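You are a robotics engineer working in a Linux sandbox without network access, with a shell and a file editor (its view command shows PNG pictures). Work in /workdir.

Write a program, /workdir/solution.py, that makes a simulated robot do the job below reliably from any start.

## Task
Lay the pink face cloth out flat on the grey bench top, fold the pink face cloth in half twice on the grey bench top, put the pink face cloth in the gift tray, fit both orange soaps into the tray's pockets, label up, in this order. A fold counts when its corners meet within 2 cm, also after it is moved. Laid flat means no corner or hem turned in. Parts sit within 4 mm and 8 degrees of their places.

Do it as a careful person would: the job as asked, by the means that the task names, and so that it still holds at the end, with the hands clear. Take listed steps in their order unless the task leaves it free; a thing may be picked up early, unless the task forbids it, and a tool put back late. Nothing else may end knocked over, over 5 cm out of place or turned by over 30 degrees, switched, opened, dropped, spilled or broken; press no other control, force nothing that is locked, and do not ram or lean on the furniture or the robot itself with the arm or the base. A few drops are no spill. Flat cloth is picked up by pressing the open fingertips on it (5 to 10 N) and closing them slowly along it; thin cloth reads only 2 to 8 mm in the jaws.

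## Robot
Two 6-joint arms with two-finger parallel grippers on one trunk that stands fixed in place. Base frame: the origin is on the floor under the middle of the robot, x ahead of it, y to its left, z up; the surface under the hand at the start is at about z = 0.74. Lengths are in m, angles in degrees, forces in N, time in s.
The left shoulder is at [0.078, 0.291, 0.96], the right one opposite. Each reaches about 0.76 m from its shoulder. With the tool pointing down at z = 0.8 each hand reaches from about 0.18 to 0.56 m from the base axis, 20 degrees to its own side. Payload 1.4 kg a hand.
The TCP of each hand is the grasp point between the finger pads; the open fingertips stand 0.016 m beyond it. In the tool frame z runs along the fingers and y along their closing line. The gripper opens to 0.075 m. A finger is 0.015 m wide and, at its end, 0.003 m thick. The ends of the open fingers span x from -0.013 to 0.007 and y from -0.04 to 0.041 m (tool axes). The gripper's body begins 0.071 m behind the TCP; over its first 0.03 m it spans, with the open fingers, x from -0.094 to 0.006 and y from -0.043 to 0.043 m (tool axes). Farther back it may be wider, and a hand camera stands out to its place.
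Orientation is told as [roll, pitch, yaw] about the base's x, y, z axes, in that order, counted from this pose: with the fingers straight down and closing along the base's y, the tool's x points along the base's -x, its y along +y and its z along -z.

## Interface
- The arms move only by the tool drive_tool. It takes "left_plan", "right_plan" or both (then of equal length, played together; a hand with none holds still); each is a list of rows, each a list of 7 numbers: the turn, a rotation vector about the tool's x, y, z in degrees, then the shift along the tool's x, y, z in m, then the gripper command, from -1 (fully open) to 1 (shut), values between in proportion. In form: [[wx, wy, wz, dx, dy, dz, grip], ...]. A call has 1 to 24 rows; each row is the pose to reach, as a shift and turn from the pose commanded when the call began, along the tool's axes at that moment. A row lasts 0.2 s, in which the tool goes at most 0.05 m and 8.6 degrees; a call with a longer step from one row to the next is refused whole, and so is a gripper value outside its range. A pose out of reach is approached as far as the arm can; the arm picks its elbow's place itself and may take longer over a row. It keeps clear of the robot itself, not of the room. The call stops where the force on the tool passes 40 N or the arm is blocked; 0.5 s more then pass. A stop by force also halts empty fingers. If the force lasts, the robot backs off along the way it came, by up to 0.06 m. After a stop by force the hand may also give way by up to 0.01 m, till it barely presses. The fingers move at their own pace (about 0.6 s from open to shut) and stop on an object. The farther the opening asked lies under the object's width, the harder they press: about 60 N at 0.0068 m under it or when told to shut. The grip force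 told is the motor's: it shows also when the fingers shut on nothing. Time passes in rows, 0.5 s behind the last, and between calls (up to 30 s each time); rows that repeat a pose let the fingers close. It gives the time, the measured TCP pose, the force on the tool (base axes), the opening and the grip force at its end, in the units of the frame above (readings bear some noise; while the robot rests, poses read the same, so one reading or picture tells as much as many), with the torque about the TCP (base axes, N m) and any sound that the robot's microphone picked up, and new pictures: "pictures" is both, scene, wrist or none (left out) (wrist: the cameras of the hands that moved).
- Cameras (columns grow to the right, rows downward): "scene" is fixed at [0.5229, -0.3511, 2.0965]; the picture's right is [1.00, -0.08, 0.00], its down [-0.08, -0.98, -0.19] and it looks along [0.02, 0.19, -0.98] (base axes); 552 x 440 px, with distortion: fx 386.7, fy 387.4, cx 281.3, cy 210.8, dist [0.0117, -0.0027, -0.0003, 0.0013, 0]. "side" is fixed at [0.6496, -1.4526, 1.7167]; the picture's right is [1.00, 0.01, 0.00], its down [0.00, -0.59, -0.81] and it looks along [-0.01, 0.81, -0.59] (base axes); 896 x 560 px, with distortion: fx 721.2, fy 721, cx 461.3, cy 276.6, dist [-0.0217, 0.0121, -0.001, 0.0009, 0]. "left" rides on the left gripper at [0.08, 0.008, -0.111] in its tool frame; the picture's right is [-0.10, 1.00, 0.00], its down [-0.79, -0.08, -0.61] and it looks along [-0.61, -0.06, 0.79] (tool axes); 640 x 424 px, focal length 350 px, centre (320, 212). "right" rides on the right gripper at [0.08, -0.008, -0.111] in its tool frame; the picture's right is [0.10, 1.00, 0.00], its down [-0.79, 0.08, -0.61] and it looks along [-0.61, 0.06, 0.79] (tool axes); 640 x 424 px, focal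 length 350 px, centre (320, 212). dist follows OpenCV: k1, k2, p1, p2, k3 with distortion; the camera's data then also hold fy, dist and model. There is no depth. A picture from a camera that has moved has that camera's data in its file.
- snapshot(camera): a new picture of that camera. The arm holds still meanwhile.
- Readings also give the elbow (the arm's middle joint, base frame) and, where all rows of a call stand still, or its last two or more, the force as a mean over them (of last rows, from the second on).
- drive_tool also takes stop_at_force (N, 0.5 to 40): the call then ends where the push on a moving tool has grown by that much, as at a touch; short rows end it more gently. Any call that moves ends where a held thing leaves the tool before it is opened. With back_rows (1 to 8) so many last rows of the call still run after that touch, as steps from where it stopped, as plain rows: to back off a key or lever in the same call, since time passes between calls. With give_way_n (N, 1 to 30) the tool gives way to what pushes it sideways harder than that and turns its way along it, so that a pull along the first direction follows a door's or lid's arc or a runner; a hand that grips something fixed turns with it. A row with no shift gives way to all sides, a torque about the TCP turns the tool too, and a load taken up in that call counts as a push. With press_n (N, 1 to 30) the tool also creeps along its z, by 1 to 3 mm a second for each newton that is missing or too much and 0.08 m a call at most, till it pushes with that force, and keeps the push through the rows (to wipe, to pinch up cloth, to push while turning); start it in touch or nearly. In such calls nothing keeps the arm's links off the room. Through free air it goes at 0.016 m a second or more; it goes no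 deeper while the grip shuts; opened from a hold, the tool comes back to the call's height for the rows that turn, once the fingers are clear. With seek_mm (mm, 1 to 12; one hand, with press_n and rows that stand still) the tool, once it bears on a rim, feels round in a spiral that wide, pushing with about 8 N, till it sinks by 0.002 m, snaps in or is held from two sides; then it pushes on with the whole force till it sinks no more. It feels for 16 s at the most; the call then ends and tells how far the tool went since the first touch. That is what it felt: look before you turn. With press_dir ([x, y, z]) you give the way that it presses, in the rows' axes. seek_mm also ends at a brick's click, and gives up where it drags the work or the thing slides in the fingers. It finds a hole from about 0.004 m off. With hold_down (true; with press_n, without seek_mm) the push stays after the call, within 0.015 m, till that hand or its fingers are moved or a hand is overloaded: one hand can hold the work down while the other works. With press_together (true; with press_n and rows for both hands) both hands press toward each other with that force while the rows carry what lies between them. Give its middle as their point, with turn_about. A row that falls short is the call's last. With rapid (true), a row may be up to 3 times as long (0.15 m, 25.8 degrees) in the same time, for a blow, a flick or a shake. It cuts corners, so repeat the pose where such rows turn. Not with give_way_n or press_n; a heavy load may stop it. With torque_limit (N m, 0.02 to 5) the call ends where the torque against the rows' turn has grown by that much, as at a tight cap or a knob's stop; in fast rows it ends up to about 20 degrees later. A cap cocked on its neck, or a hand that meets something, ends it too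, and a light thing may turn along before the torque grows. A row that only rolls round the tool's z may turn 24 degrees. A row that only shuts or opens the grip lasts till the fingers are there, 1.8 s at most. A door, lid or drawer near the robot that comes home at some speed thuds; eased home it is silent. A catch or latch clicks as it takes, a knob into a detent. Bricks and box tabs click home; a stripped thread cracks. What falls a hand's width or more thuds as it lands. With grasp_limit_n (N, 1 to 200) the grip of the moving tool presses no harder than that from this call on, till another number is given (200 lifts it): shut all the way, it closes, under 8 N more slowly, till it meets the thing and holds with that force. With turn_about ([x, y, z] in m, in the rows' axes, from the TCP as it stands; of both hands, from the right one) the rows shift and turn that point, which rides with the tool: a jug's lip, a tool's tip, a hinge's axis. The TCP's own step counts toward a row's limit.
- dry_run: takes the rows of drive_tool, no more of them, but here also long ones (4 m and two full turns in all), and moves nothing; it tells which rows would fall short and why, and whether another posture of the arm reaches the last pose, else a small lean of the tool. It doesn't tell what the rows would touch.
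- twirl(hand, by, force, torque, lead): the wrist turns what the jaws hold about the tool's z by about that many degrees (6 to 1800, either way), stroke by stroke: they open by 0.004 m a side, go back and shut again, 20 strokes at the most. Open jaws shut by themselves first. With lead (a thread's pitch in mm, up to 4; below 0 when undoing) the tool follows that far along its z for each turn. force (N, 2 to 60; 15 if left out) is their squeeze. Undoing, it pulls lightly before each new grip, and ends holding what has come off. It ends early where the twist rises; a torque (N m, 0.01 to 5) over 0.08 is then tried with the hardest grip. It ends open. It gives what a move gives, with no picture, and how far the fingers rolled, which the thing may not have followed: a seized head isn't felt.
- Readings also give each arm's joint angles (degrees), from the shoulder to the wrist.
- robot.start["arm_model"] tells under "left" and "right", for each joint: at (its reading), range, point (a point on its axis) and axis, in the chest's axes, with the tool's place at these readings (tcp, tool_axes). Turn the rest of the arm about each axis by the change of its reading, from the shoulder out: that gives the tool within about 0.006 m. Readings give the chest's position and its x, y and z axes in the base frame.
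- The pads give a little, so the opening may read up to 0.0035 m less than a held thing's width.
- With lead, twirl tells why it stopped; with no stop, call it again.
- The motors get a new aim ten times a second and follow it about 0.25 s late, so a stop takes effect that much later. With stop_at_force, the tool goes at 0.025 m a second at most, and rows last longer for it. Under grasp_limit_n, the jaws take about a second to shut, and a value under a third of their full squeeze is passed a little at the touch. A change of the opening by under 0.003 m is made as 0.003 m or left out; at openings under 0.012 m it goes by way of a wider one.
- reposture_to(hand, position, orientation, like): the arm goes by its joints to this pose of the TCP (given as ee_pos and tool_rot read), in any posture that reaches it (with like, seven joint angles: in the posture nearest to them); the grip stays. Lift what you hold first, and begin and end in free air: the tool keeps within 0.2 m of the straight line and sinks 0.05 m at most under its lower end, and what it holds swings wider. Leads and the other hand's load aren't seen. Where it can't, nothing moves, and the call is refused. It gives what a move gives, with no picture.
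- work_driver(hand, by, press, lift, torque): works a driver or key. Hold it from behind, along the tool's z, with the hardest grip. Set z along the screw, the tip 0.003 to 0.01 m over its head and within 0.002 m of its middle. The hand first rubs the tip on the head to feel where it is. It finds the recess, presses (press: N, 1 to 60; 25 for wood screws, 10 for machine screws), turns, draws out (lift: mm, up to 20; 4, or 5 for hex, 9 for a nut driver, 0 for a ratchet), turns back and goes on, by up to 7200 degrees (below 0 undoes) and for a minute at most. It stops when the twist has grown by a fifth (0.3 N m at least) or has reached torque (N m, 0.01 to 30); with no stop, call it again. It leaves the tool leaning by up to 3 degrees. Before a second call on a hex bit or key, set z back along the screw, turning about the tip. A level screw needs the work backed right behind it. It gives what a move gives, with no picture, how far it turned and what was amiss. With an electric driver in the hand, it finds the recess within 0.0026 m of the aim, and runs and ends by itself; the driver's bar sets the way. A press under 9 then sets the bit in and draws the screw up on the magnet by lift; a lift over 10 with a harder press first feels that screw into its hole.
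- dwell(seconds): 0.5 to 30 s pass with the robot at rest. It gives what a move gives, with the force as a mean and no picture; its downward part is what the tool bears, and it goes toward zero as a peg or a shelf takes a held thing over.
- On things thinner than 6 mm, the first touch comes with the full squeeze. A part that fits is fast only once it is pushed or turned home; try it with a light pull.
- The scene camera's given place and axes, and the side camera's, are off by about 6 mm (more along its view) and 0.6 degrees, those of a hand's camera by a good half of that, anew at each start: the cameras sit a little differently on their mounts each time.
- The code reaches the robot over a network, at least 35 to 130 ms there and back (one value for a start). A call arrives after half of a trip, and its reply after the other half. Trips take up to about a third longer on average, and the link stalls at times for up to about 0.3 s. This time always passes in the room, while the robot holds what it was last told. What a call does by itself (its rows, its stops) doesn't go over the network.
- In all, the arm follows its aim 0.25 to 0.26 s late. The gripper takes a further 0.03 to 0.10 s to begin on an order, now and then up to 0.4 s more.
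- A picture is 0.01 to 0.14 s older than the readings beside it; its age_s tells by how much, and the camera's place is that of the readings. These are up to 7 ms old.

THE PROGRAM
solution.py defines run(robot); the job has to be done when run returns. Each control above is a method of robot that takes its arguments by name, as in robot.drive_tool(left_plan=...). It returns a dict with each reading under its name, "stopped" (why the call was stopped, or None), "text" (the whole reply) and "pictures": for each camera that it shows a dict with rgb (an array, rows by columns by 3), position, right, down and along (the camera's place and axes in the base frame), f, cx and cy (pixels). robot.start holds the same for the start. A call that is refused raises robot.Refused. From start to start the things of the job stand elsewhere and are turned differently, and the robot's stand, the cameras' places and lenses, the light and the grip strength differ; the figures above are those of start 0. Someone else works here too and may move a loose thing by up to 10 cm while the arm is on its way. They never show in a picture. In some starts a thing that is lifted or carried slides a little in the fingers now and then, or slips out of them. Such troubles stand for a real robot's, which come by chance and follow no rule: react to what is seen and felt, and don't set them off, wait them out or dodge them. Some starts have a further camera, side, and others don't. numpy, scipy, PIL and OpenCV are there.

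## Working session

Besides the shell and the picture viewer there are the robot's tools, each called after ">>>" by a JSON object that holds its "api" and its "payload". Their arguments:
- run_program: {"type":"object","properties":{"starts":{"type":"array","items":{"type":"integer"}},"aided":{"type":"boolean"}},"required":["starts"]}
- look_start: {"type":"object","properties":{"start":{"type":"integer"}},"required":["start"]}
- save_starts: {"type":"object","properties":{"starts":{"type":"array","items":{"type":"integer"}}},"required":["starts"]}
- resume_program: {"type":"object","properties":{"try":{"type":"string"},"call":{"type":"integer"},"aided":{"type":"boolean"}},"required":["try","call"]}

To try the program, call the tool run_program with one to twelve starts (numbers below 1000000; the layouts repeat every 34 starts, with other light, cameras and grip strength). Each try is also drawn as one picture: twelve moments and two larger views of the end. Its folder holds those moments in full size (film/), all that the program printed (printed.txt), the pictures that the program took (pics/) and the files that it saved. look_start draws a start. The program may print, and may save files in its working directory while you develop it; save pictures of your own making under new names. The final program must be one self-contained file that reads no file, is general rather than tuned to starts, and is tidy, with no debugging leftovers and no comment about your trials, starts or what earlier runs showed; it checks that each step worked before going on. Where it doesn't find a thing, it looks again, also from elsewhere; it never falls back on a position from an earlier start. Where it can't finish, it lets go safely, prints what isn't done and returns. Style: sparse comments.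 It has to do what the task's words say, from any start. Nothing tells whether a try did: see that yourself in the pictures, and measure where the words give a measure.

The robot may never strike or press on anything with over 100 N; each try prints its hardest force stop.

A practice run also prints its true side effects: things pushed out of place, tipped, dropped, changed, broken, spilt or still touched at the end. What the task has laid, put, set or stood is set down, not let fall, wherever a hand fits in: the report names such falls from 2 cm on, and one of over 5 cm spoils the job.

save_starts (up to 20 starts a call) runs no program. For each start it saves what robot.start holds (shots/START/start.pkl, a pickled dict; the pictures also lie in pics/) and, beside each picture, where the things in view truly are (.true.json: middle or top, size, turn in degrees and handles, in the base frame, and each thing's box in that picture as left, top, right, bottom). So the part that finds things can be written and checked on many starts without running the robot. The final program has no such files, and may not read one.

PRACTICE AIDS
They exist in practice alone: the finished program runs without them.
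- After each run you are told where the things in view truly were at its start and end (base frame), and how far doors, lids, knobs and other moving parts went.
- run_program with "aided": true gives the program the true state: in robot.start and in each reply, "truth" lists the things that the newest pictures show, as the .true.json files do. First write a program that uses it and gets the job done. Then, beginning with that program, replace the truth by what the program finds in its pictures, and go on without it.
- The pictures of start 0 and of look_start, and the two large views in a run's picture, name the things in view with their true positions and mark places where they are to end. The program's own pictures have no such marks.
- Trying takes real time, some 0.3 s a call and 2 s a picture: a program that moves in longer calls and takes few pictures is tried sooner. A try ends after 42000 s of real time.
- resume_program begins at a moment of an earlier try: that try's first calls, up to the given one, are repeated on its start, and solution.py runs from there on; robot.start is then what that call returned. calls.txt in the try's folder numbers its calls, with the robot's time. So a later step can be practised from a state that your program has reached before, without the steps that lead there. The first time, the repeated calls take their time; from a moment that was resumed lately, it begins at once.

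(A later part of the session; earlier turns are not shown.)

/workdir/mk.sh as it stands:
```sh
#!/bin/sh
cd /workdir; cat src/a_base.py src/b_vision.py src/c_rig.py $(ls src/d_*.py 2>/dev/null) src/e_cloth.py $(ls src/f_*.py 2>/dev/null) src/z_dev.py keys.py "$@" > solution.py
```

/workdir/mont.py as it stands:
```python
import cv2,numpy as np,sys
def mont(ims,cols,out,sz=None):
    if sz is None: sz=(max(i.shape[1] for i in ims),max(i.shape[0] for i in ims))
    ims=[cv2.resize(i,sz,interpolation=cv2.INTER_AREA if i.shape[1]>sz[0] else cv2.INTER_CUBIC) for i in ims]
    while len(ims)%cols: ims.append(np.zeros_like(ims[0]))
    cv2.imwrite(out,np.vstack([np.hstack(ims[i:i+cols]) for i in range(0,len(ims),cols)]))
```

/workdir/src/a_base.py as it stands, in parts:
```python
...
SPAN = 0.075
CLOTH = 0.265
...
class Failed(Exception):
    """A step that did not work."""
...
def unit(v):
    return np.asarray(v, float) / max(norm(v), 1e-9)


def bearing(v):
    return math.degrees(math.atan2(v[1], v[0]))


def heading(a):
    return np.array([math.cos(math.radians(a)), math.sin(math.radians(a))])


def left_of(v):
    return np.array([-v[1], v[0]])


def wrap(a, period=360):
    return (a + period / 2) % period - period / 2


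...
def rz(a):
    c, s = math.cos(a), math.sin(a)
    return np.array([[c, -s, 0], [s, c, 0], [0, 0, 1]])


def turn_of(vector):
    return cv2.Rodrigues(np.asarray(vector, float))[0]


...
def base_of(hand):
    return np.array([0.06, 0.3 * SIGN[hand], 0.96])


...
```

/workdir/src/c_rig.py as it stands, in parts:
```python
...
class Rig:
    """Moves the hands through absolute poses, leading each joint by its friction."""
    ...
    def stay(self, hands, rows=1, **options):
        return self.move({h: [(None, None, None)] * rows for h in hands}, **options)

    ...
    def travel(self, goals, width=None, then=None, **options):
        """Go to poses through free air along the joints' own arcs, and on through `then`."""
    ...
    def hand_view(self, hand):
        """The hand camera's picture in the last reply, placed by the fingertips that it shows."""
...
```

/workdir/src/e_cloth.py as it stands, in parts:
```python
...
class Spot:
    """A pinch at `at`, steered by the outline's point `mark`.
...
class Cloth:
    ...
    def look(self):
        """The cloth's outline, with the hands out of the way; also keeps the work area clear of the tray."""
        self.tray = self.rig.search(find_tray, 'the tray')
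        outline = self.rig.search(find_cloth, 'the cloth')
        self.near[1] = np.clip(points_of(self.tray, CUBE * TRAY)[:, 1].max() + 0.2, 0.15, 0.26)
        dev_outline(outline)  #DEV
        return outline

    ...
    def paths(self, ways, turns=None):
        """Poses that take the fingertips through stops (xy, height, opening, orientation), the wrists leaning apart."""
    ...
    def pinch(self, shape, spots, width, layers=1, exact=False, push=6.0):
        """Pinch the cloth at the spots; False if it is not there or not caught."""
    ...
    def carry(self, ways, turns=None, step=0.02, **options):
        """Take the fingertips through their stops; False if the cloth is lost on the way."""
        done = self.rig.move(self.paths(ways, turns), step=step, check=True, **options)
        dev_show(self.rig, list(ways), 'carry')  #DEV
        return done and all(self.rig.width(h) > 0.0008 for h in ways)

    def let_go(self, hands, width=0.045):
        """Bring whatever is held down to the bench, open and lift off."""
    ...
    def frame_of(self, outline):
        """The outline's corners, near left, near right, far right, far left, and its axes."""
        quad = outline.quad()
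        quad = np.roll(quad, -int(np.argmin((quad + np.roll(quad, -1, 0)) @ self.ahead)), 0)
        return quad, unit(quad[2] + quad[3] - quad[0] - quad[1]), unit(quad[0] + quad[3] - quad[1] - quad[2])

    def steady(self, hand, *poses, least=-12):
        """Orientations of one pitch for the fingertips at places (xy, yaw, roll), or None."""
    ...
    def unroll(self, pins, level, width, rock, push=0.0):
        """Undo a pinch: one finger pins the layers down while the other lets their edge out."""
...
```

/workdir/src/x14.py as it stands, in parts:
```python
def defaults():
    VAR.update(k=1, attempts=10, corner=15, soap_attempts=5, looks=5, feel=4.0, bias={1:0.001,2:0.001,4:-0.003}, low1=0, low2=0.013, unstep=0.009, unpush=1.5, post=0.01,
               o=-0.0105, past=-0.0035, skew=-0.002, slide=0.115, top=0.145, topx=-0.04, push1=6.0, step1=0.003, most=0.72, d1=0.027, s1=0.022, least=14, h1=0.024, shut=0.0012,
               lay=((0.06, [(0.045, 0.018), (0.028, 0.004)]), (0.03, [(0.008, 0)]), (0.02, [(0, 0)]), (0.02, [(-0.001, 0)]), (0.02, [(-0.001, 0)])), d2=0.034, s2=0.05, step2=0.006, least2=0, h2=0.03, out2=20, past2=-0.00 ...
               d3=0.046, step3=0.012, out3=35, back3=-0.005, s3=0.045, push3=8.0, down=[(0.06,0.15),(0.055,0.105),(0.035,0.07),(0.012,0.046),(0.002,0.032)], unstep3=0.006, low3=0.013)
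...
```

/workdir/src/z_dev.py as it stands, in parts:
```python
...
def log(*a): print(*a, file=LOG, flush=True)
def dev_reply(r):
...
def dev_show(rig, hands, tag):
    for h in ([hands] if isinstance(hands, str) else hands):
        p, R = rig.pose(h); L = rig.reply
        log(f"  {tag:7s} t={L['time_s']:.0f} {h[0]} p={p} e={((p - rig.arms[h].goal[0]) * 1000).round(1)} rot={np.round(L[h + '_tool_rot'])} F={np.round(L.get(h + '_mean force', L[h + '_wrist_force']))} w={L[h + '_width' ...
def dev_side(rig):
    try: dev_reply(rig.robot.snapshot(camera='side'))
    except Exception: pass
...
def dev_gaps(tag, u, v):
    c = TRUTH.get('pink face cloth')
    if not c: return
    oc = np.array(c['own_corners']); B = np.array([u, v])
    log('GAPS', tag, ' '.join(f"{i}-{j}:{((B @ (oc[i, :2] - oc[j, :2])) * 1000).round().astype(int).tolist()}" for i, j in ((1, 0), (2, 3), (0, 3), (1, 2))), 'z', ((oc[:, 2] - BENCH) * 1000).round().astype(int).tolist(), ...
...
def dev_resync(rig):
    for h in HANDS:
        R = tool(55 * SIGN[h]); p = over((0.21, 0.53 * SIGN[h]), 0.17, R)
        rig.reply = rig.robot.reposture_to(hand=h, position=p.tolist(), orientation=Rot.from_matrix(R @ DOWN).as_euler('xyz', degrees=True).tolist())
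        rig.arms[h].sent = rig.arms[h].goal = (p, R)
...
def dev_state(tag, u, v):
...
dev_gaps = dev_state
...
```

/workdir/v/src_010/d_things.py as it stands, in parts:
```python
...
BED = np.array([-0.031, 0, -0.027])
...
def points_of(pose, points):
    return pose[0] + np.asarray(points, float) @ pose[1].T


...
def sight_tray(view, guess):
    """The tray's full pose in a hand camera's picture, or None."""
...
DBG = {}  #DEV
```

View /workdir/v/m0.png

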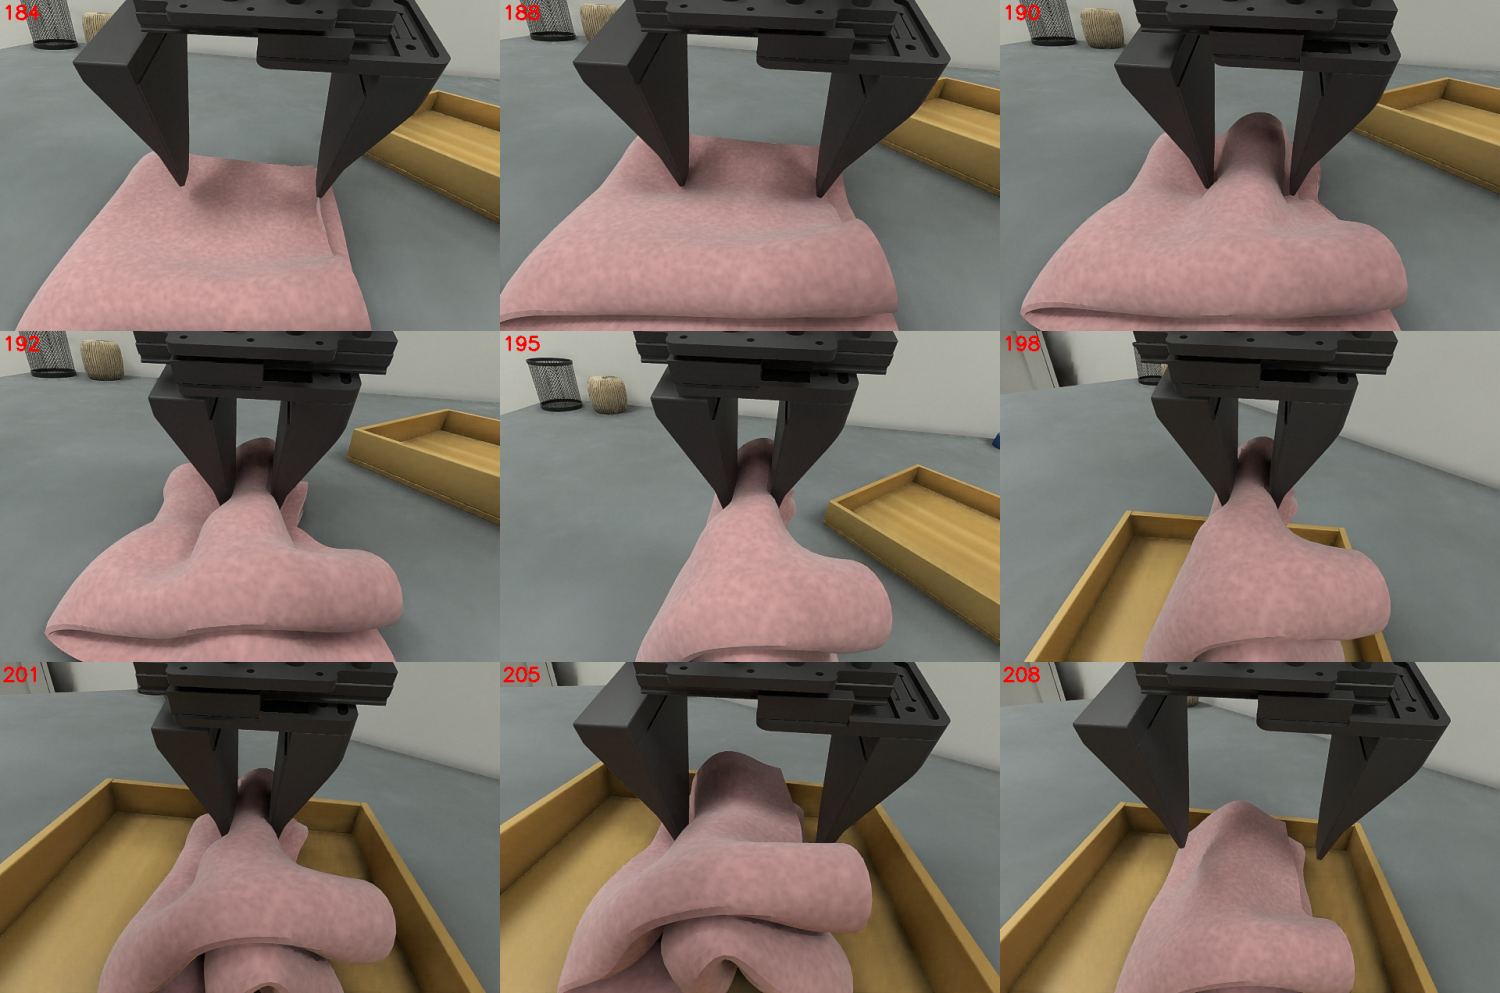

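```bash
cd /workdir; cat > src/x23.py <<'E'

def near_stow(self, outline):
    log('STOW')
    rig, hand = self.rig, 'right'
    quad, u, v = self.frame_of(outline)
    bite = VAR['d3']
    at = quad[1] + VAR['s3'] * unit(quad[0] - quad[1]) + bite * u
    azimuth = bearing(self.tray[0] - base_of(hand)) - 30

    def landing(tray, at):
        trail, overhang = heading(azimuth + wrap(bearing(tray[1][:, 0]) - azimuth, 90)), quad.mean(0) - at
        return points_of(tray, BED)[:2] - (overhang @ u + VAR['back3']) * trail - (overhang @ v) * left_of(trail), trail

    end, trail = landing(self.tray, at)
    poses = (at, bearing(v), 0), (at - 0.03 * u, bearing(v), -8), (at, bearing(v), -44), (end, bearing(trail) + 90, -VAR['out3'])
    turns = self.steady(hand, *poses, least=VAR['least3']) or self.steady(hand, *poses[:3])
    if not turns:
        raise Failed('the folded cloth is out of reach')
    log('  pitch', round(math.degrees(math.asin(-turns[0][2, 0]))), 'trail', bearing(trail))
    spot = Spot(at, quad[1] + 0.02 * v, turns[0], u, VAR['step3'])
    leant = turn_of(-math.radians(VAR['out3']) * np.r_[v, 0]) @ spot.R

    def down(tray, stops):
        end, trail = landing(tray, spot.at)
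        return ({hand: [(end + x * trail, *rest) for x, *rest in stops]},
                {hand: rz(math.radians(bearing(trail) - bearing(u))) @ leant})

    rig.travel({hand: self.paths(*down(self.tray, [(0.02, 0.1)]))[hand][0][:2]}, 0.06, hold=1, pictures='wrist')
    shift = np.r_[self.shift[hand], 0]
    seen = sight_tray(rig.hand_view(hand), (self.tray[0] + shift, self.tray[1]))
    log('  tray', None if seen is None else (seen[0] - self.tray[0] - shift) * 1000); DBG.clear()
    if self.pinch(quad, {hand: spot}, min(bite + 0.022, SPAN), 4, True, push=VAR['push3']):
        tray = self.tray if seen is None else (seen[0] - np.r_[self.shift[hand], 0], seen[1])
        rig.stay([hand], pictures='wrist')
        dev_gaps('held', u, v)
        if (self.carry({hand: [(spot.at + 0.005 * u, 0.05, None, spot.stop(0, 0)[3]), (spot.at + 0.025 * u, 0.1), (spot.at + 0.02 * u, 0.15)]},
                       {hand: leant}, pictures='wrist') and not dev_gaps('up', u, v)
                and self.carry(*down(tray, [(VAR['down'][0][0], 0.15)]), 0.025, hold=1, pictures='wrist')):
            dev_side(rig)
            end, trail = landing(tray, spot.at); VAR['uv'] = trail, left_of(trail); dev_gaps('over', *VAR['uv'])
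            for stop in VAR['down'][1:]:
                self.carry(*down(tray, [stop]), 0.014, hold=1, pictures='wrist'); dev_gaps('down', *VAR['uv'])
            pin = Spot(end, None, rz(math.radians(bearing(trail) - bearing(u))) @ spot.R, trail, VAR['unstep3'])
            pin.trim, width = spot.trim, bite + 0.016
            self.carry({hand: [pin.stop(0.011, VAR['low3'] + 0.007)[:2] + (None, pin.stop(0.011, 0)[3])]}, None, 0.008, hold=1, pictures='wrist')
            dev_gaps('low', *VAR['uv']); dev_show(rig, hand, 'low')
            self.unroll({hand: pin}, VAR['low3'], width, lambda w: 0.0, VAR['unpush'])
    self.let_go([hand], 0.05)
def main(robot):
    dev_reply(robot.start); defaults()
    VAR.update(d3=0.045, s3=0.055, out3=42, least3=0, back3=0.0, unstep3=0.012, low3=0.008, down=[(0.06,0.15),(0.055,0.105),(0.035,0.07),(0.012,0.046),(0.002,0.032)])
    rig=Rig(robot); dev_resync(rig); job=Cloth(rig)
    o=job.look(); q,u,v=job.frame_of(o)
    oc=np.array(TRUTH['pink face cloth']['own_corners']); A,B,C,D=np.argsort(oc[:,2]); VAR['pairs']=dict(left=(C,D),right=(B,A)); VAR['order']=[C,B,A,D]; dev_state('fold2',u,v)
    near_stow(job,o); o=job.look(); dev_state('stow',*VAR['uv']); log('off centre',np.array(VAR['uv'])@(o.centre-points_of(job.tray,BED)[:2]),'area',o.area/CLOTH**2); dev_side(rig)
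E
./mk.sh src/x14.py src/x23.py; SEQ="[4,4]" python3 fake.py 10; grep EXC -A8 log.txt; cut -c1-200 log.txt | head -40; cat fake.py
```

```text
10 49.0
LOOK t=0/1 area=0.26 angles=[86, 93, 89, 89] open=0.39 top=0.792 oc=[[0.604, 0.473, 0.743], [0.485, 0.457, 0.745], [0.521, 0.416, 0.761], [0.678, 0.367, 0.743]]
ST fold2 B[74, -106] C[-119, -16] D[-83, -57] max=213 z [3, 3, 5, 21] A [603, 471] top 52 t=0
STOW
  pitch 6 trail -50.725516875951314
  tray None
  sight right [  0. -11.] [0. 0.] 0.99
  sight right [ 0. -1.] [  0. -11.] 0.99
  touch   t=14 r p=[0.331 0.045 0.744] e=[-11.1 -11.  -22.2] rot=[-14.  -3.  92.] F=[-0.  0.  0.] w=0.06700125 ff=0
  touch   t=17 r p=[0.335 0.046 0.739] e=[ -9.1  -9.8 -21.3] rot=[-4. -4. 91.] F=[-0.  0.  0.] w=0.06700125 ff=0
  sight right [1. 9.] [  0. -12.] 1.0
  gauge r in=-10.6 side=-19.3 level=-15.3
NOTE again
  touch   t=22 r p=[0.343 0.062 0.738] e=[ -9.3  -9.9 -22.6] rot=[-4. -4. 91.] F=[-0.  0.  0.] w=0.06700125 ff=0
  sight right [-8. -7.] [9. 3.] 1.0
  gauge r in=-1.9 side=-3.4 level=-16.6
  LEVEL r layers=4 bench=-19.8 step=3.7 trim=-4.3
  pinch   t=26 r p=[0.343 0.039 0.71 ] e=[-23.  -21.9 -43.3] rot=[-34.  -1.  95.] F=[-0.  0.  0.] w=0.003 ff=50
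ST held B[74, -106] C[-119, -16] D[-83, -57] max=213 z [3, 3, 5, 21] A [603, 471] top 52 t=27
  carry   t=30 r p=[0.387 0.062 0.903] e=[-0.1  0.5  1.3] rot=[-42.  -5.  94.] F=[-0.  0.  0.] w=0.003 ff=50
ST up B[74, -106] C[-119, -16] D[-83, -57] max=213 z [3, 3, 5, 21] A [603, 471] top 52 t=30
  carry   t=33 r p=[ 0.562 -0.215  0.892] e=[-1.  -0.8 -9.5] rot=[-42.  -3.  44.] F=[-0.  0.  0.] w=0.003 ff=50
ST over B[129, -10] C[-63, -102] D[-8, -100] max=213 z [3, 3, 5, 21] A [16, 767] top 52 t=33
  carry   t=35 r p=[ 0.558 -0.211  0.847] e=[ -2.3  -0.8 -10.3] rot=[-42.  -3.  44.] F=[-0.  0.  0.] w=0.003 ff=50
ST down B[129, -10] C[-63, -102] D[-8, -100] max=213 z [3, 3, 5, 21] A [16, 767] top 52 t=35
  carry   t=36 r p=[ 0.545 -0.196  0.812] e=[ -3.   -1.2 -10. ] rot=[-42.  -3.  44.] F=[-0.  0.  0.] w=0.003 ff=50
ST down B[129, -10] C[-63, -102] D[-8, -100] max=213 z [3, 3, 5, 21] A [16, 767] top 52 t=36
  carry   t=38 r p=[ 0.53  -0.178  0.788] e=[-3.4 -1.6 -9.8] rot=[-42.  -3.  44.] F=[-0.  0.  0.] w=0.003 ff=50
ST down B[129, -10] C[-63, -102] D[-8, -100] max=213 z [3, 3, 5, 21] A [16, 767] top 52 t=38
  carry   t=39 r p=[ 0.523 -0.171  0.774] e=[-3.6 -1.8 -9.7] rot=[-42.  -3.  44.] F=[-0.  0.  0.] w=0.003 ff=50
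ST down B[129, -10] C[-63, -102] D[-8, -100] max=213 z [3, 3, 5, 21] A [16, 767] top 52 t=39
  carry   t=40 r p=[ 0.52  -0.166  0.761] e=[-3.4 -1.8 -9.3] rot=[-42.  -3.  44.] F=[-0.  0.  0.] w=0.003 ff=50
ST low B[129, -10] C[-63, -102] D[-8, -100] max=213 z [3, 3, 5, 21] A [16, 767] top 52 t=40
  low     t=40 r p=[ 0.52  -0.166  0.761] e=[-3.4 -1.8 -9.3] rot=[-42.  -3.  44.] F=[-0.  0.  0.] w=0.003 ff=50
  carry   t=43 r p=[ 0.505 -0.153  0.753] e=[ -6.5  -2.  -14.1] rot=[-6. -4. 40.] F=[-0.  0.  0.] w=0.06100125 ff=0
TR pinned L tip [-277, 498, 170] C [-47, 665, 5] D [8, 667, 21] sh [2, -1] | R tip [440, 296, -2] B [145, 757, 3] A [16, 767, 3] sh [3, -2] top 52
  carry   t=44 r p=[ 0.512 -0.151  0.816] e=[0.5 0.  1.3] rot=[-7. -6. 40.] F=[-0.  0.  0.] w=0.06100125 ff=0
LOOK t=49/1 area=0.26 angles=[86, 93, 89, 89] open=0.39 top=0.792 oc=[[0.604, 0.473, 0.743], [0.485, 0.457, 0.745], [0.521, 0.416, 0.761], [0.678, 0.367, 0.743]]
ST stow B[129, -10] C[-63, -102] D[-8, -100] max=213 z [3, 3, 5, 21] A [16, 767] top 52 t=49
off centre [-0.303  0.043] area 0.25903439130772943
# dry check: kinematic robot with a painted flat cloth
import pickle,json,sys,numpy as np,cv2
G={}; exec(open('solution.py').read(),G); globals().update({k:v for k,v in G.items() if not k.startswith('__')})
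import os
SEQ=eval(os.environ.get('SEQ','[0,1,2,3,4]'))
class Fake:
    class Refused(Exception): pass
    def __init__(s,n):
        s.start=pickle.load(open(f'shots/{n}/start.pkl','rb')); s.start['truth']=json.load(open(f'shots/{n}/pics/000_scene.true.json'))['things']; s.st=dict(s.start); s.looks=0
        s.polys=[None,[(.54,.28),(.30,.27),(.29,.02),(.46,.04),(.53,.15)],[(.575,.283),(.31,.283),(.31,.018),(.575,.018)],[(.47,.283),(.335,.283),(.335,.018),(.47,.018)],[(.47,.15),(.335,.15),(.335,.018),(.47,.018)]]
        v=View(s.start['pictures']['scene']); v.balance(); o=find_cloth(v); s.polys[0]=o.points; t=find_tray(v); G['find_tray']=lambda view:t
    def paint(s,cam):
        cam=dict(cam); im=np.full(cam['rgb'].shape,150,np.uint8); P=np.array(s.polys[SEQ[min(max(s.looks-1,0),len(SEQ)-1)]]); P=np.vstack([np.linspace(a,b,30) for a,b in zip(P,np.roll(P,-1,0))])
        cv2.fillPoly(im,[np.clip(View(cam).pixels(np.c_[P,np.full(len(P),0.743)]),-5000,5000).astype(np.int32)],(220,160,162)); cam['rgb']=im; return cam
    def drive_tool(s,**k):
        s.st=dict(s.st); s.st['text']=''; s.st['pictures']={}
        for h in('left','right'):
            if h+'_plan' in k:
                rows=np.array(k[h+'_plan']); assert len(rows)<=24
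                assert np.linalg.norm(np.diff(np.vstack([np.zeros(3),rows[:,3:6]]),axis=0),axis=1).max()<=(0.15 if k.get("rapid") else 0.05)
                R=Rot.from_euler('xyz',s.st[h+'_tool_rot'],degrees=True).as_matrix()@DOWN; r=rows[-1]
                p=np.array(s.st[h+'_ee_pos'])+R@r[3:6]; R=R@Rot.from_rotvec(r[:3],degrees=True).as_matrix()
                s.st[h+'_ee_pos']=list(p); s.st[h+'_tool_rot']=list(Rot.from_matrix(R@DOWN).as_euler('xyz',degrees=True))
                s.st[h+'_width']=max(0.003,(1-r[6])/2*SPAN); s.st[h+'_finger_force']=50*(r[6]>0.9)
                if k.get('pictures'):
                    g=SIGN[h]; A=np.array([[-0.10*g,1,0],[-.79,-.08*g,-.61],[-.61,-.06*g,.79]])@R.T
                    s.st['pictures'][h]=s.paint(dict(s.start['pictures'][h],position=p+R@[0.08,0.008*g,-0.111],right=A[0],down=A[1],along=A[2]))
        s.st['time_s']+=0.2*len(rows)+0.6
        return s.st
    def reposture_to(s,hand,position,orientation):
        s.st=dict(s.st); s.st[hand+'_ee_pos']=position; s.st[hand+'_tool_rot']=orientation; return s.st
    def dry_run(s,**k):
        assert all(len(v)<=24 for v in k.values()); return dict(text='every row is in reach')
    def snapshot(s,camera):
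        s.looks+=camera=='scene'; return dict(truth=s.start['truth'],text='',pictures={camera:s.paint(s.start['pictures'][camera])})
for n in map(int,sys.argv[1:]):
    f=Fake(n); G['run'](f); print(n,f.st['time_s'])
```

>>> {"api": "resume_program", "payload": {"try": "026_start10", "call": 145, "aided": true}}

```text
start 10: the program ran to its end; ended at 226 s after 41 calls; force stops 0; side effects: none; picture: runs/034_start10/film.png
truly, at the start (base frame, m): pink face cloth middle [0.613, 0.449, 0.758], its own corners [[0.604, 0.473, 0.743], [0.485, 0.457, 0.745], [0.521, 0.416, 0.761], [0.678, 0.367, 0.743]], 39% lying open; grey bench top top [0.595, -0.03, 0.74], turned -90.0 degrees; gift tray top [0.557, -0.184, 0.745], turned -140.0 degrees; wooden gift tray middle [0.534, -0.204, 0.756], turned -140.0 degrees; lemongrass guest soap middle [0.284, -0.128, 0.754], turned -98.0 degrees; lemongrass guest soap middle [0.274, -0.206, 0.754], turned -98.0 degrees; white soap tray middle [0.279, -0.167, 0.744], turned -98.0 degrees
truly, at the end (base frame, m): pink face cloth middle [0.546, -0.168, 0.761], its own corners [[0.547, -0.257, 0.768], [0.537, -0.264, 0.754], [0.527, -0.257, 0.748], [0.543, -0.236, 0.748]], 25% lying open; grey bench top top [0.595, -0.03, 0.74], turned -90.0 degrees; gift tray top [0.557, -0.184, 0.745], turned -140.0 degrees; wooden gift tray middle [0.534, -0.203, 0.756], turned -140.0 degrees; lemongrass guest soap middle [0.284, -0.128, 0.754], turned -98.0 degrees; lemongrass guest soap middle [0.274, -0.206, 0.754], turned -98.0 degrees; white soap tray middle [0.279, -0.167, 0.744], turned -98.0 degrees
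```

```bash
cd /workdir; cat runs/034_start10/log.txt | grep -v "carry\|sight" | cut -c1-200; cat > al.py <<'E'
import cv2,sys,glob
from mont import mont
d='runs/'+sys.argv[1]; fs=sorted(glob.glob(f'{d}/pics/*_{sys.argv[2]}.png')); a,b=int(sys.argv[3]),int(sys.argv[4]); fs=fs[a:b if b else None]; ims=[]
for f in fs:
    im=cv2.imread(f)[::-1,::-1].copy(); cv2.putText(im,f.split('/')[-1][:3],(3,24),0,0.8,(0,0,255),2); ims.append(im)
mont(ims,4,'v/m0.png',(400,265))
E
python3 al.py 034_start10 right 2 0
```

```text
LOOK t=179/6 area=0.28 angles=[99, 101, 104, 97] open=0.28 top=0.783 oc=[[0.473, 0.004, 0.767], [0.486, -0.009, 0.754], [0.478, -0.01, 0.748], [0.478, -0.002, 0.743]]
ST fold2 B[0, -8] C[8, -7] D[-5, 6] max=18 z [3, 8, 14, 27] A [478, -8] top 43 t=179
STOW
  pitch 4 trail -50.649439134127846
  tray [-2.091 -2.344 -9.378]
  touch   t=194 r p=[0.347 0.043 0.764] e=[-3.8 -4.5 -1.6] rot=[-16.  -2.  92.] F=[-0. -1.  7.] w=0.067 ff=0.1
  touch   t=197 r p=[0.352 0.045 0.761] e=[-0.5 -1.5  0.5] rot=[-6. -4. 91.] F=[0. 1. 8.] w=0.067 ff=0.0
  gauge r in=-3.7 side=4.4 level=7.9
  LEVEL r layers=4 bench=-0.2 step=8.5 trim=-0.4
  pinch   t=202 r p=[0.369 0.045 0.754] e=[-6.1 -1.4  1.3] rot=[-45.   0.  93.] F=[-6. -4. 13.] w=0.009 ff=49.8
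ST held B[1, -8] C[8, -7] D[-5, 7] max=19 z [3, 8, 14, 29] A [475, -8] top 48 t=202
ST up B[15, -21] C[27, -21] D[39, -8] max=40 z [27, 56, 56, 81] A [407, 1] top 187 t=205
ST over B[9, -23] C[24, -23] D[38, -12] max=40 z [25, 56, 56, 82] A [525, 266] top 188 t=208
ST down B[-6, -24] C[13, -24] D[29, -14] max=36 z [8, 13, 13, 38] A [530, 263] top 145 t=210
ST down B[5, -27] C[18, -23] D[20, -13] max=29 z [7, 8, 9, 17] A [530, 263] top 111 t=212
ST down B[6, -26] C[18, -23] D[21, -12] max=30 z [8, 8, 14, 24] A [530, 263] top 88 t=213
ST down B[6, -26] C[18, -23] D[21, -10] max=29 z [8, 8, 14, 28] A [531, 263] top 75 t=214
ST low B[6, -26] C[18, -23] D[19, -10] max=29 z [8, 8, 15, 32] A [531, 263] top 66 t=216
  low     t=216 r p=[ 0.523 -0.155  0.774] e=[-0.6 -0.9  3.6] rot=[-46.   0.  46.] F=[-8. -7.  4.] w=0.0085 ff=47.0
TR pinned L tip [-269, 501, 172] C [547, 241, 18] D [549, 254, 34] sh [4, -7] | R tip [447, 302, 15] B [536, 237, 9] A [531, 263, 8] sh [5, -10] top 61
LOOK t=225/409 area=0.26 angles=[104, 109, 90, 101] open=0.25 top=0.791 oc=[[0.547, -0.257, 0.768], [0.537, -0.264, 0.754], [0.527, -0.257, 0.748], [0.543, -0.236, 0.748]]
ST stow B[6, -26] C[18, -23] D[19, -10] max=29 z [8, 8, 14, 28] A [531, 263] top 51 t=225
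off centre [-0.014 -0.002] area 0.2570189242167335
```

View /workdir/v/m0.png

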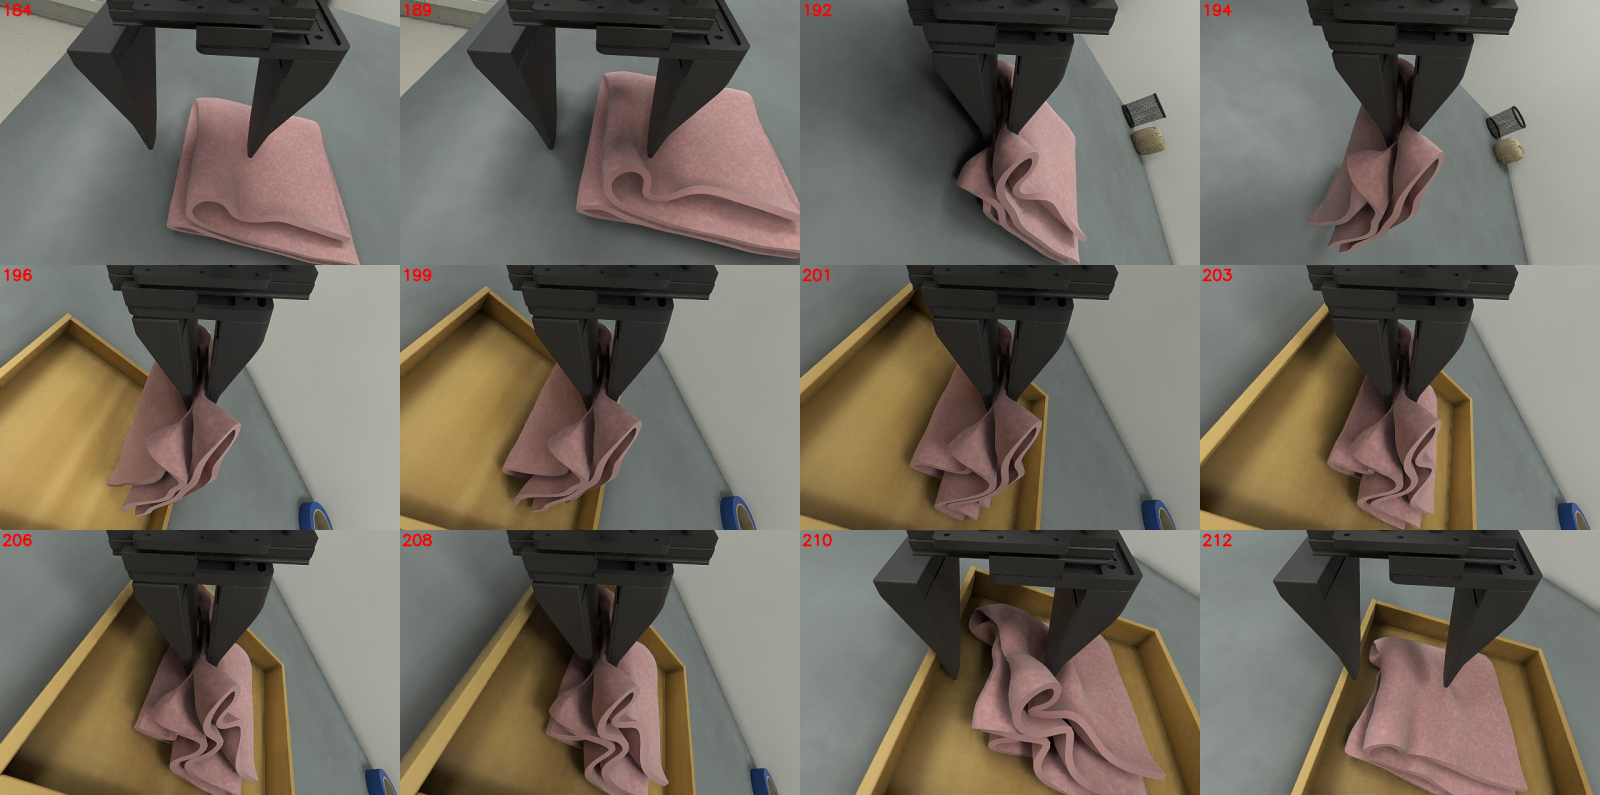

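```bash
cd /workdir; python3 - <<'E'
import cv2
from mont import mont
ims=[]
for k in (189,192,194,196):
    im=cv2.imread(f'runs/034_start10/pics/{k}_right.png')[::-1,::-1][100:424,160:560].copy(); im=cv2.convertScaleAbs(im,alpha=1.5); cv2.putText(im,str(k),(3,24),0,0.8,(0,0,255),2); ims.append(im)
mont(ims,2,'v/m0.png',(720,583))
E
```

```text
(no output)
```

View /workdir/v/m0.png

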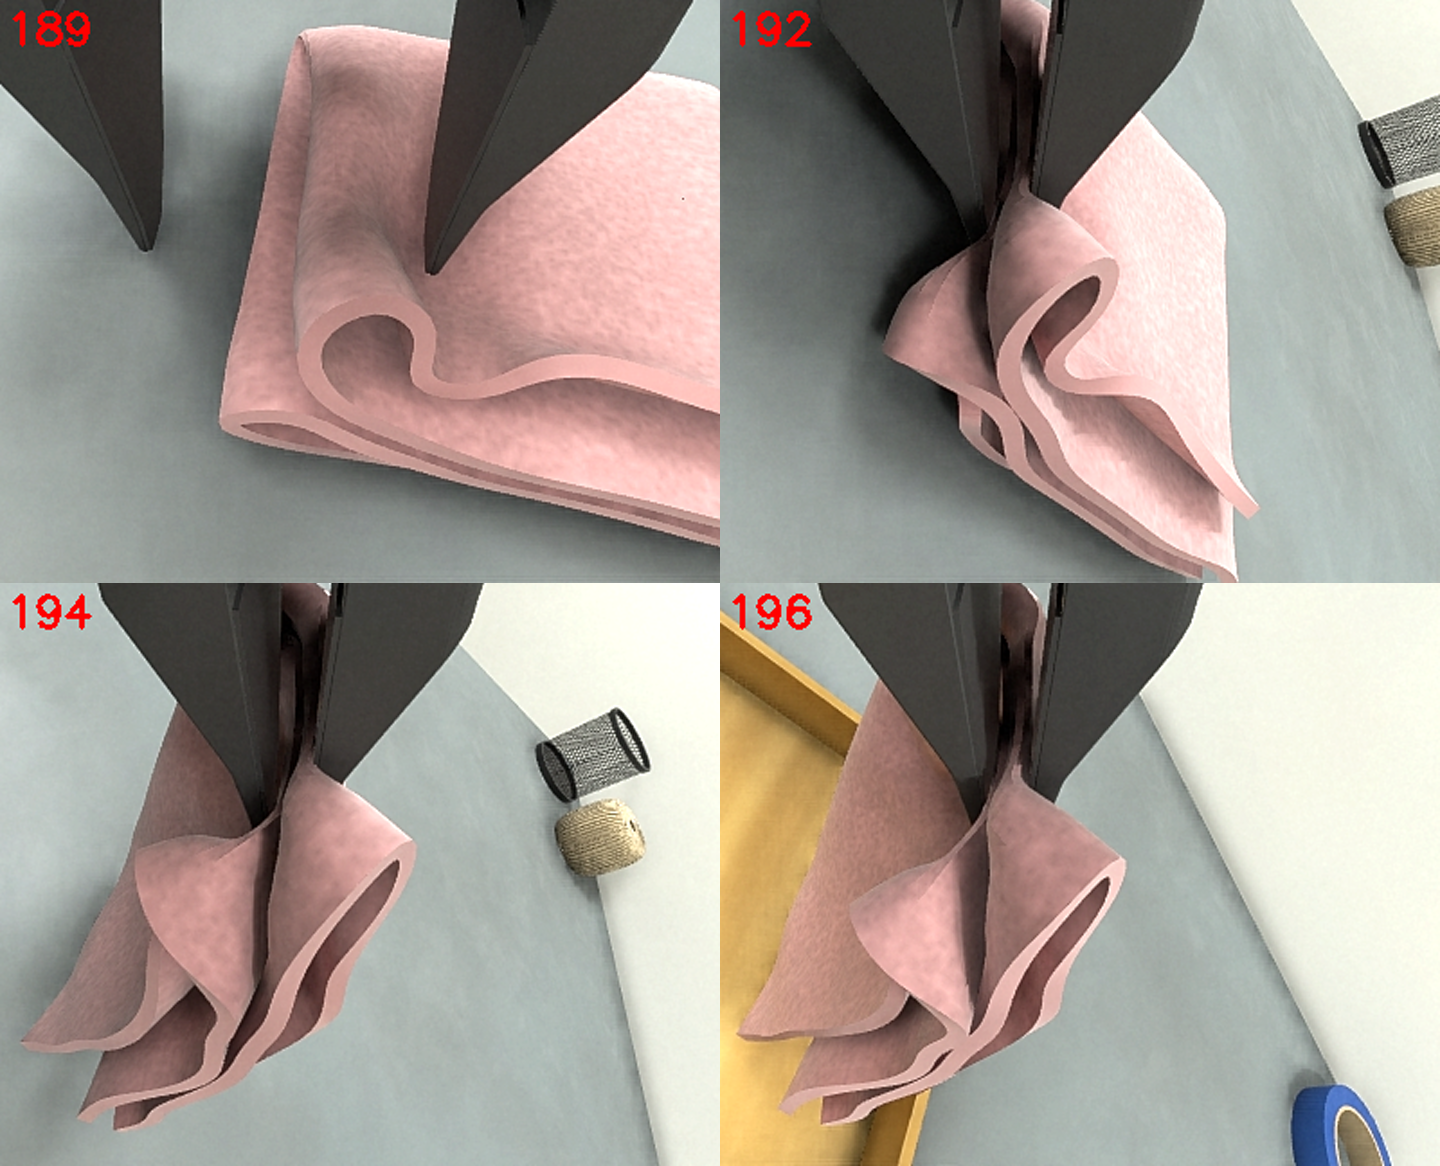

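```bash
cd /workdir; for n in 2 3 12 19 22 26 5 9 10 8 4 33; do echo "== $n"; grep -h "^ST \(fold2\|held\|down\|low\|stow\)\|^  pinch.* r p" runs/028_start$n/log.txt | tail -6 | sed 's/p=.*w=/w=/' | cut -c1-110; done
```

```text
== 2
ST fold2 B[-1, -7] C[-17, 2] D[36, 103] max=117 z [3, 14, 19, 3] A [450, -5] top 39 t=193
  pinch   t=222 r w=0.0082 ff=49.4
ST held B[-3, -2] C[-18, -9] D[53, 101] max=117 z [3, 10, 40, 3] A [444, 117] top 40 t=223
ST down B[-3, -4] C[-17, -13] D[37, 122] max=145 z [27, 41, 71, 32] A [644, -120] top 71 t=233
ST low B[-4, 1] C[-18, 2] D[38, 132] max=141 z [17, 26, 56, 31] A [643, -130] top 56 t=235
ST stow B-A[8, 5] C-D[-46, -153] z [8, 23, 37, 31] A [653, -150] D [682, 4] top 55 t=243
== 3
  pinch   t=128 r w=0.0042 ff=52.4
  pinch   t=171 r w=0.005 ff=12.2
ST fold2 B-A[-6, -2] C-D[-52, -178] z [4, 14, 30, 3] A [486, -27] D [520, 159] top 35 t=264
ST fold2 B[-4, -4] C[-16, 2] D[31, 8] max=47 z [3, 11, 20, 7] A [482, -26] top 52 t=321
ST stow B[0, -6] C[-11, -12] D[13, 29] max=47 z [3, 11, 20, 7] A [314, 367] top 52 t=335
== 12
ST fold2 B[-27, -6] C[-3, 2] D[7, 10] max=38 z [3, 11, 9, 16] A [525, -76] top 35 t=222
  pinch   t=255 r w=0.0109 ff=52.6
ST held B[-19, 6] C[7, 4] D[12, -7] max=34 z [6, 20, 20, 46] A [515, -42] top 46 t=256
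ST down B[-21, 9] C[5, 9] D[17, 6] max=37 z [27, 40, 42, 67] A [335, 329] top 67 t=266
ST low B[-20, 11] C[5, 10] D[17, 11] max=37 z [30, 40, 42, 68] A [334, 336] top 68 t=268
ST stow B[-25, 4] C[1, 7] D[6, 17] max=34 z [38, 46, 41, 51] A [350, 288] top 62 t=275
== 19
ST fold2 B[-7, -6] C[-10, 4] D[-4, 23] max=30 z [3, 10, 19, 25] A [483, -23] top 39 t=200
  pinch   t=228 r w=0.0108 ff=54.1
ST held B[-6, -4] C[0, 6] D[6, 20] max=26 z [3, 5, 31, 31] A [482, 12] top 38 t=229
ST down B[7, 11] C[13, 23] D[20, 37] max=42 z [20, 29, 57, 57] A [610, -171] top 57 t=239
ST low B[7, 11] C[17, 28] D[24, 38] max=45 z [17, 28, 56, 52] A [601, -176] top 56 t=240
ST stow B[4, 13] C[2, 22] D[12, 40] max=42 z [8, 19, 34, 44] A [615, -188] top 50 t=247
== 22
ST fold2 B[-12, -5] C[-18, -4] D[-20, 7] max=21 z [3, 11, 17, 26] A [471, 2] top 41 t=327
  pinch   t=361 r w=0.0108 ff=52.2
ST held B[-10, 7] C[-10, 5] D[-13, 4] max=14 z [3, 8, 15, 38] A [460, 65] top 40 t=362
ST down B[0, 15] C[-2, 13] D[-4, 17] max=17 z [23, 31, 39, 65] A [672, -39] top 65 t=373
ST low B[6, 21] C[4, 22] D[3, 30] max=30 z [14, 26, 35, 59] A [661, -47] top 59 t=374
ST stow B[1, 14] C[-6, 8] D[-6, 18] max=19 z [8, 14, 18, 30] A [675, -55] top 47 t=382
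== 26
  pinch   t=70 r w=0.0044 ff=5.0
  pinch   t=93 r w=0.0048 ff=7.1
== 5
ST fold2 B[6, -2] C[13, 23] D[10, 41] max=43 z [3, 13, 18, 25] A [479, -91] top 41 t=198
  pinch   t=227 r w=0.0084 ff=55.3
ST held B[7, -2] C[15, 16] D[15, 33] max=36 z [5, 14, 28, 26] A [482, 0] top 48 t=228
ST down B[8, -1] C[18, 18] D[28, 130] max=133 z [30, 37, 48, 34] A [653, -54] top 69 t=237
ST low B[8, -1] C[17, 17] D[36, 127] max=132 z [31, 37, 48, 37] A [645, -53] top 60 t=238
ST stow B-A[9, -9] C-D[-16, -129] z [8, 24, 39, 38] A [659, -83] D [681, 72] top 54 t=246
== 9
ST fold2 B[5, -11] C[-10, -14] D[-25, 2] max=32 z [3, 11, 16, 26] A [426, 163] top 42 t=258
  pinch   t=297 r w=0.0102 ff=47.7
ST held B[5, -10] C[-6, -9] D[-15, -3] max=21 z [3, 3, 9, 40] A [382, 253] top 40 t=298
ST down B[61, -18] C[46, -20] D[36, -9] max=64 z [8, 33, 36, 65] A [389, 404] top 65 t=307
ST low B[69, -9] C[49, -16] D[40, 1] max=69 z [8, 35, 40, 69] A [389, 404] top 69 t=308
ST stow B[66, -19] C[57, -32] D[45, -18] max=68 z [7, 38, 35, 38] A [390, 403] top 48 t=317
== 10
ST fold2 B[3, -5] C[11, 3] D[-2, 14] max=20 z [3, 9, 22, 24] A [476, -41] top 41 t=200
  pinch   t=235 r w=0.0085 ff=50.5
ST held B[1, -5] C[18, -5] D[6, 2] max=19 z [3, 6, 28, 29] A [483, 19] top 45 t=236
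ST down B[18, 7] C[28, 9] D[17, 17] max=30 z [28, 32, 57, 56] A [556, 272] top 60 t=246
ST low B[16, 8] C[26, 13] D[14, 21] max=30 z [24, 31, 56, 54] A [565, 268] top 60 t=247
ST stow B[7, 7] C[16, 7] D[8, 19] max=21 z [8, 20, 44, 45] A [576, 257] top 50 t=255
== 8
ST fold2 B[-5, -8] C[-5, -7] D[-5, 7] max=15 z [3, 9, 19, 26] A [539, -53] top 37 t=188
  pinch   t=209 r w=0.0104 ff=53.2
ST held B[-6, 1] C[-3, -4] D[2, 4] max=9 z [3, 8, 14, 34] A [530, -50] top 42 t=210
ST down B[0, 5] C[3, 0] D[5, 8] max=10 z [28, 36, 45, 65] A [642, -195] top 65 t=220
ST low B[2, 11] C[6, 7] D[7, 19] max=20 z [25, 33, 41, 61] A [638, -202] top 61 t=222
ST stow B[2, 16] C[3, 10] D[5, 23] max=24 z [8, 16, 23, 28] A [642, -219] top 50 t=229
== 4
ST fold2 B[-11, -2] C[-12, 0] D[-2, 11] max=16 z [3, 12, 23, 24] A [501, -49] top 39 t=169
  pinch   t=206 r w=0.0105 ff=50.5
ST held B[-12, 2] C[-2, -1] D[7, 11] max=21 z [3, 7, 34, 35] A [506, -5] top 41 t=208
ST down B[-2, 11] C[4, 10] D[16, 23] max=28 z [24, 32, 60, 58] A [348, 385] top 60 t=217
ST low B[-2, 13] C[4, 18] D[15, 28] max=32 z [24, 30, 57, 52] A [349, 384] top 58 t=218
ST stow B[5, 9] C[7, 7] D[17, 20] max=26 z [8, 15, 25, 26] A [350, 375] top 49 t=226
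== 33
ST fold2 B[-2, -2] C[8, 5] D[24, 24] max=36 z [3, 10, 14, 18] A [522, -32] top 37 t=342
  pinch   t=362 r w=0.0104 ff=50.4
ST held B[2, 1] C[17, -5] D[34, 11] max=35 z [3, 10, 26, 29] A [522, -69] top 39 t=363
ST down B[3, 4] C[16, 1] D[31, 14] max=34 z [21, 35, 56, 56] A [581, -21] top 61 t=373
ST low B[3, 7] C[15, 5] D[32, 17] max=36 z [16, 31, 52, 51] A [580, -30] top 57 t=374
ST stow B[1, -6] C[11, -8] D[27, 7] max=29 z [8, 15, 28, 32] A [585, -34] top 51 t=381
```

```bash
cd /workdir; cat vw2.py; python3 - <<'E'
import cv2,glob,json
from mont import mont
ims=[]
for n in (8,22,4,10):
    d=f'runs/028_start{n}'
    fs=sorted(glob.glob(d+'/pics/*_right.png'))
    sides=sorted(glob.glob(d+'/pics/*_side.png'))
    print(n,[f[-13:-10] for f in fs][-30:],[f[-12:-9] for f in sides])
E
```

```text
import json,sys,cv2,glob,os,re,numpy as np
from mont import mont
def tagged(run,n,hand='right'):
    """posed views: the pictures of a hand that follow the scene picture of a LOOK"""
    d=f'runs/{run}_start{n}'; files=sorted(f[:-4] for f in glob.glob(d+'/pics/*.png')); L=open(d+'/log.txt').read().split('\n')
    scenes=[i for i,f in enumerate(files) if f.endswith('scene')][1:]
    ev=[l for l in L if l.startswith(('LOOK','BITE','SURVEY'))]
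    shots=json.load(open(d+'/shots.json')); out={}; k=-1; s=0; j=0
    for l in L:
        if l.startswith(('LOOK','BITE','SURVEY')): k+=1; j=0
        if l.startswith('ST '):
            t,g,oc=shots[s]; s+=1
            if re.match('strip|pack|tray',g):
                c=[f for f in files[scenes[k]:] if f.endswith(hand)]
                out[g]=(c[j],np.array(oc)); j+=1
    return out
if __name__=='__main__':
    run,tag,hand=sys.argv[1:4]; ims=[]
    for n in sys.argv[4:]:
        T=tagged(run,n,hand)
        if tag not in T: continue
        f,oc=T[tag]; im=cv2.imread(f+'.png')[::-1,::-1][190:424,150:490].copy()
        d=((oc-oc[0])*1000).round().astype(int)
        if tag.startswith('strip') and hand=='left': d=((oc-oc[3])*1000).round().astype(int)
        cv2.putText(im,f'{n} '+' '.join(f'{a}{x[0]},{x[1]},{x[2]}' for a,x in zip('BCD',d[1:])),(3,14),0,0.45,(255,0,0),1); ims.append(im)
    mont(ims,3,'v/m0.png',(540,372))
8 ['064', '067', '070', '075', '079', '084', '090', '094', '096', '098', '101', '109', '141', '146', '150', '153', '157', '170', '172', '175', '181', '183', '186', '188', '191', '193', '196', '198', '204', '206'] ['000', '042', '189']
22 ['265', '269', '274', '278', '280', '282', '285', '288', '290', '292', '294', '300', '302', '308', '312', '314', '316', '318', '322', '323', '325', '331', '334', '336', '338', '340', '345', '349', '350', '352'] ['000', '125', '148', '286']
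4 ['160', '165', '171', '175', '178', '180', '182', '185', '188', '190', '192', '198', '200', '206', '211', '215', '217', '219', '225', '226', '228', '234', '236', '238', '240', '242', '248', '253', '254', '257'] ['000', '040', '183']
10 ['095', '098', '104', '107', '109', '116', '118', '146', '151', '154', '158', '161', '164', '177', '179', '181', '183', '186', '190', '195', '200', '202', '204', '207', '210', '212', '214', '216', '223', '225'] ['000', '062', '208']
```

```bash
cd /workdir; python3 - <<'E'
import cv2
from mont import mont
ims=[]
for n,ks in ((8,(181,183,186,191,193,196,198,204)),(10,(200,202,204,210,212,214,216,223))):
    for k in ks:
        im=cv2.imread(f'runs/028_start{n}/pics/{k:03d}_right.png')[::-1,::-1][120:424,130:530].copy(); im=cv2.convertScaleAbs(im,alpha=1.2); cv2.putText(im,f'{n}:{k}',(3,24),0,0.8,(0,0,255),2); ims.append(im)
mont(ims,4,'v/m0.png',(400,304))
E
```

```text
(no output)
```

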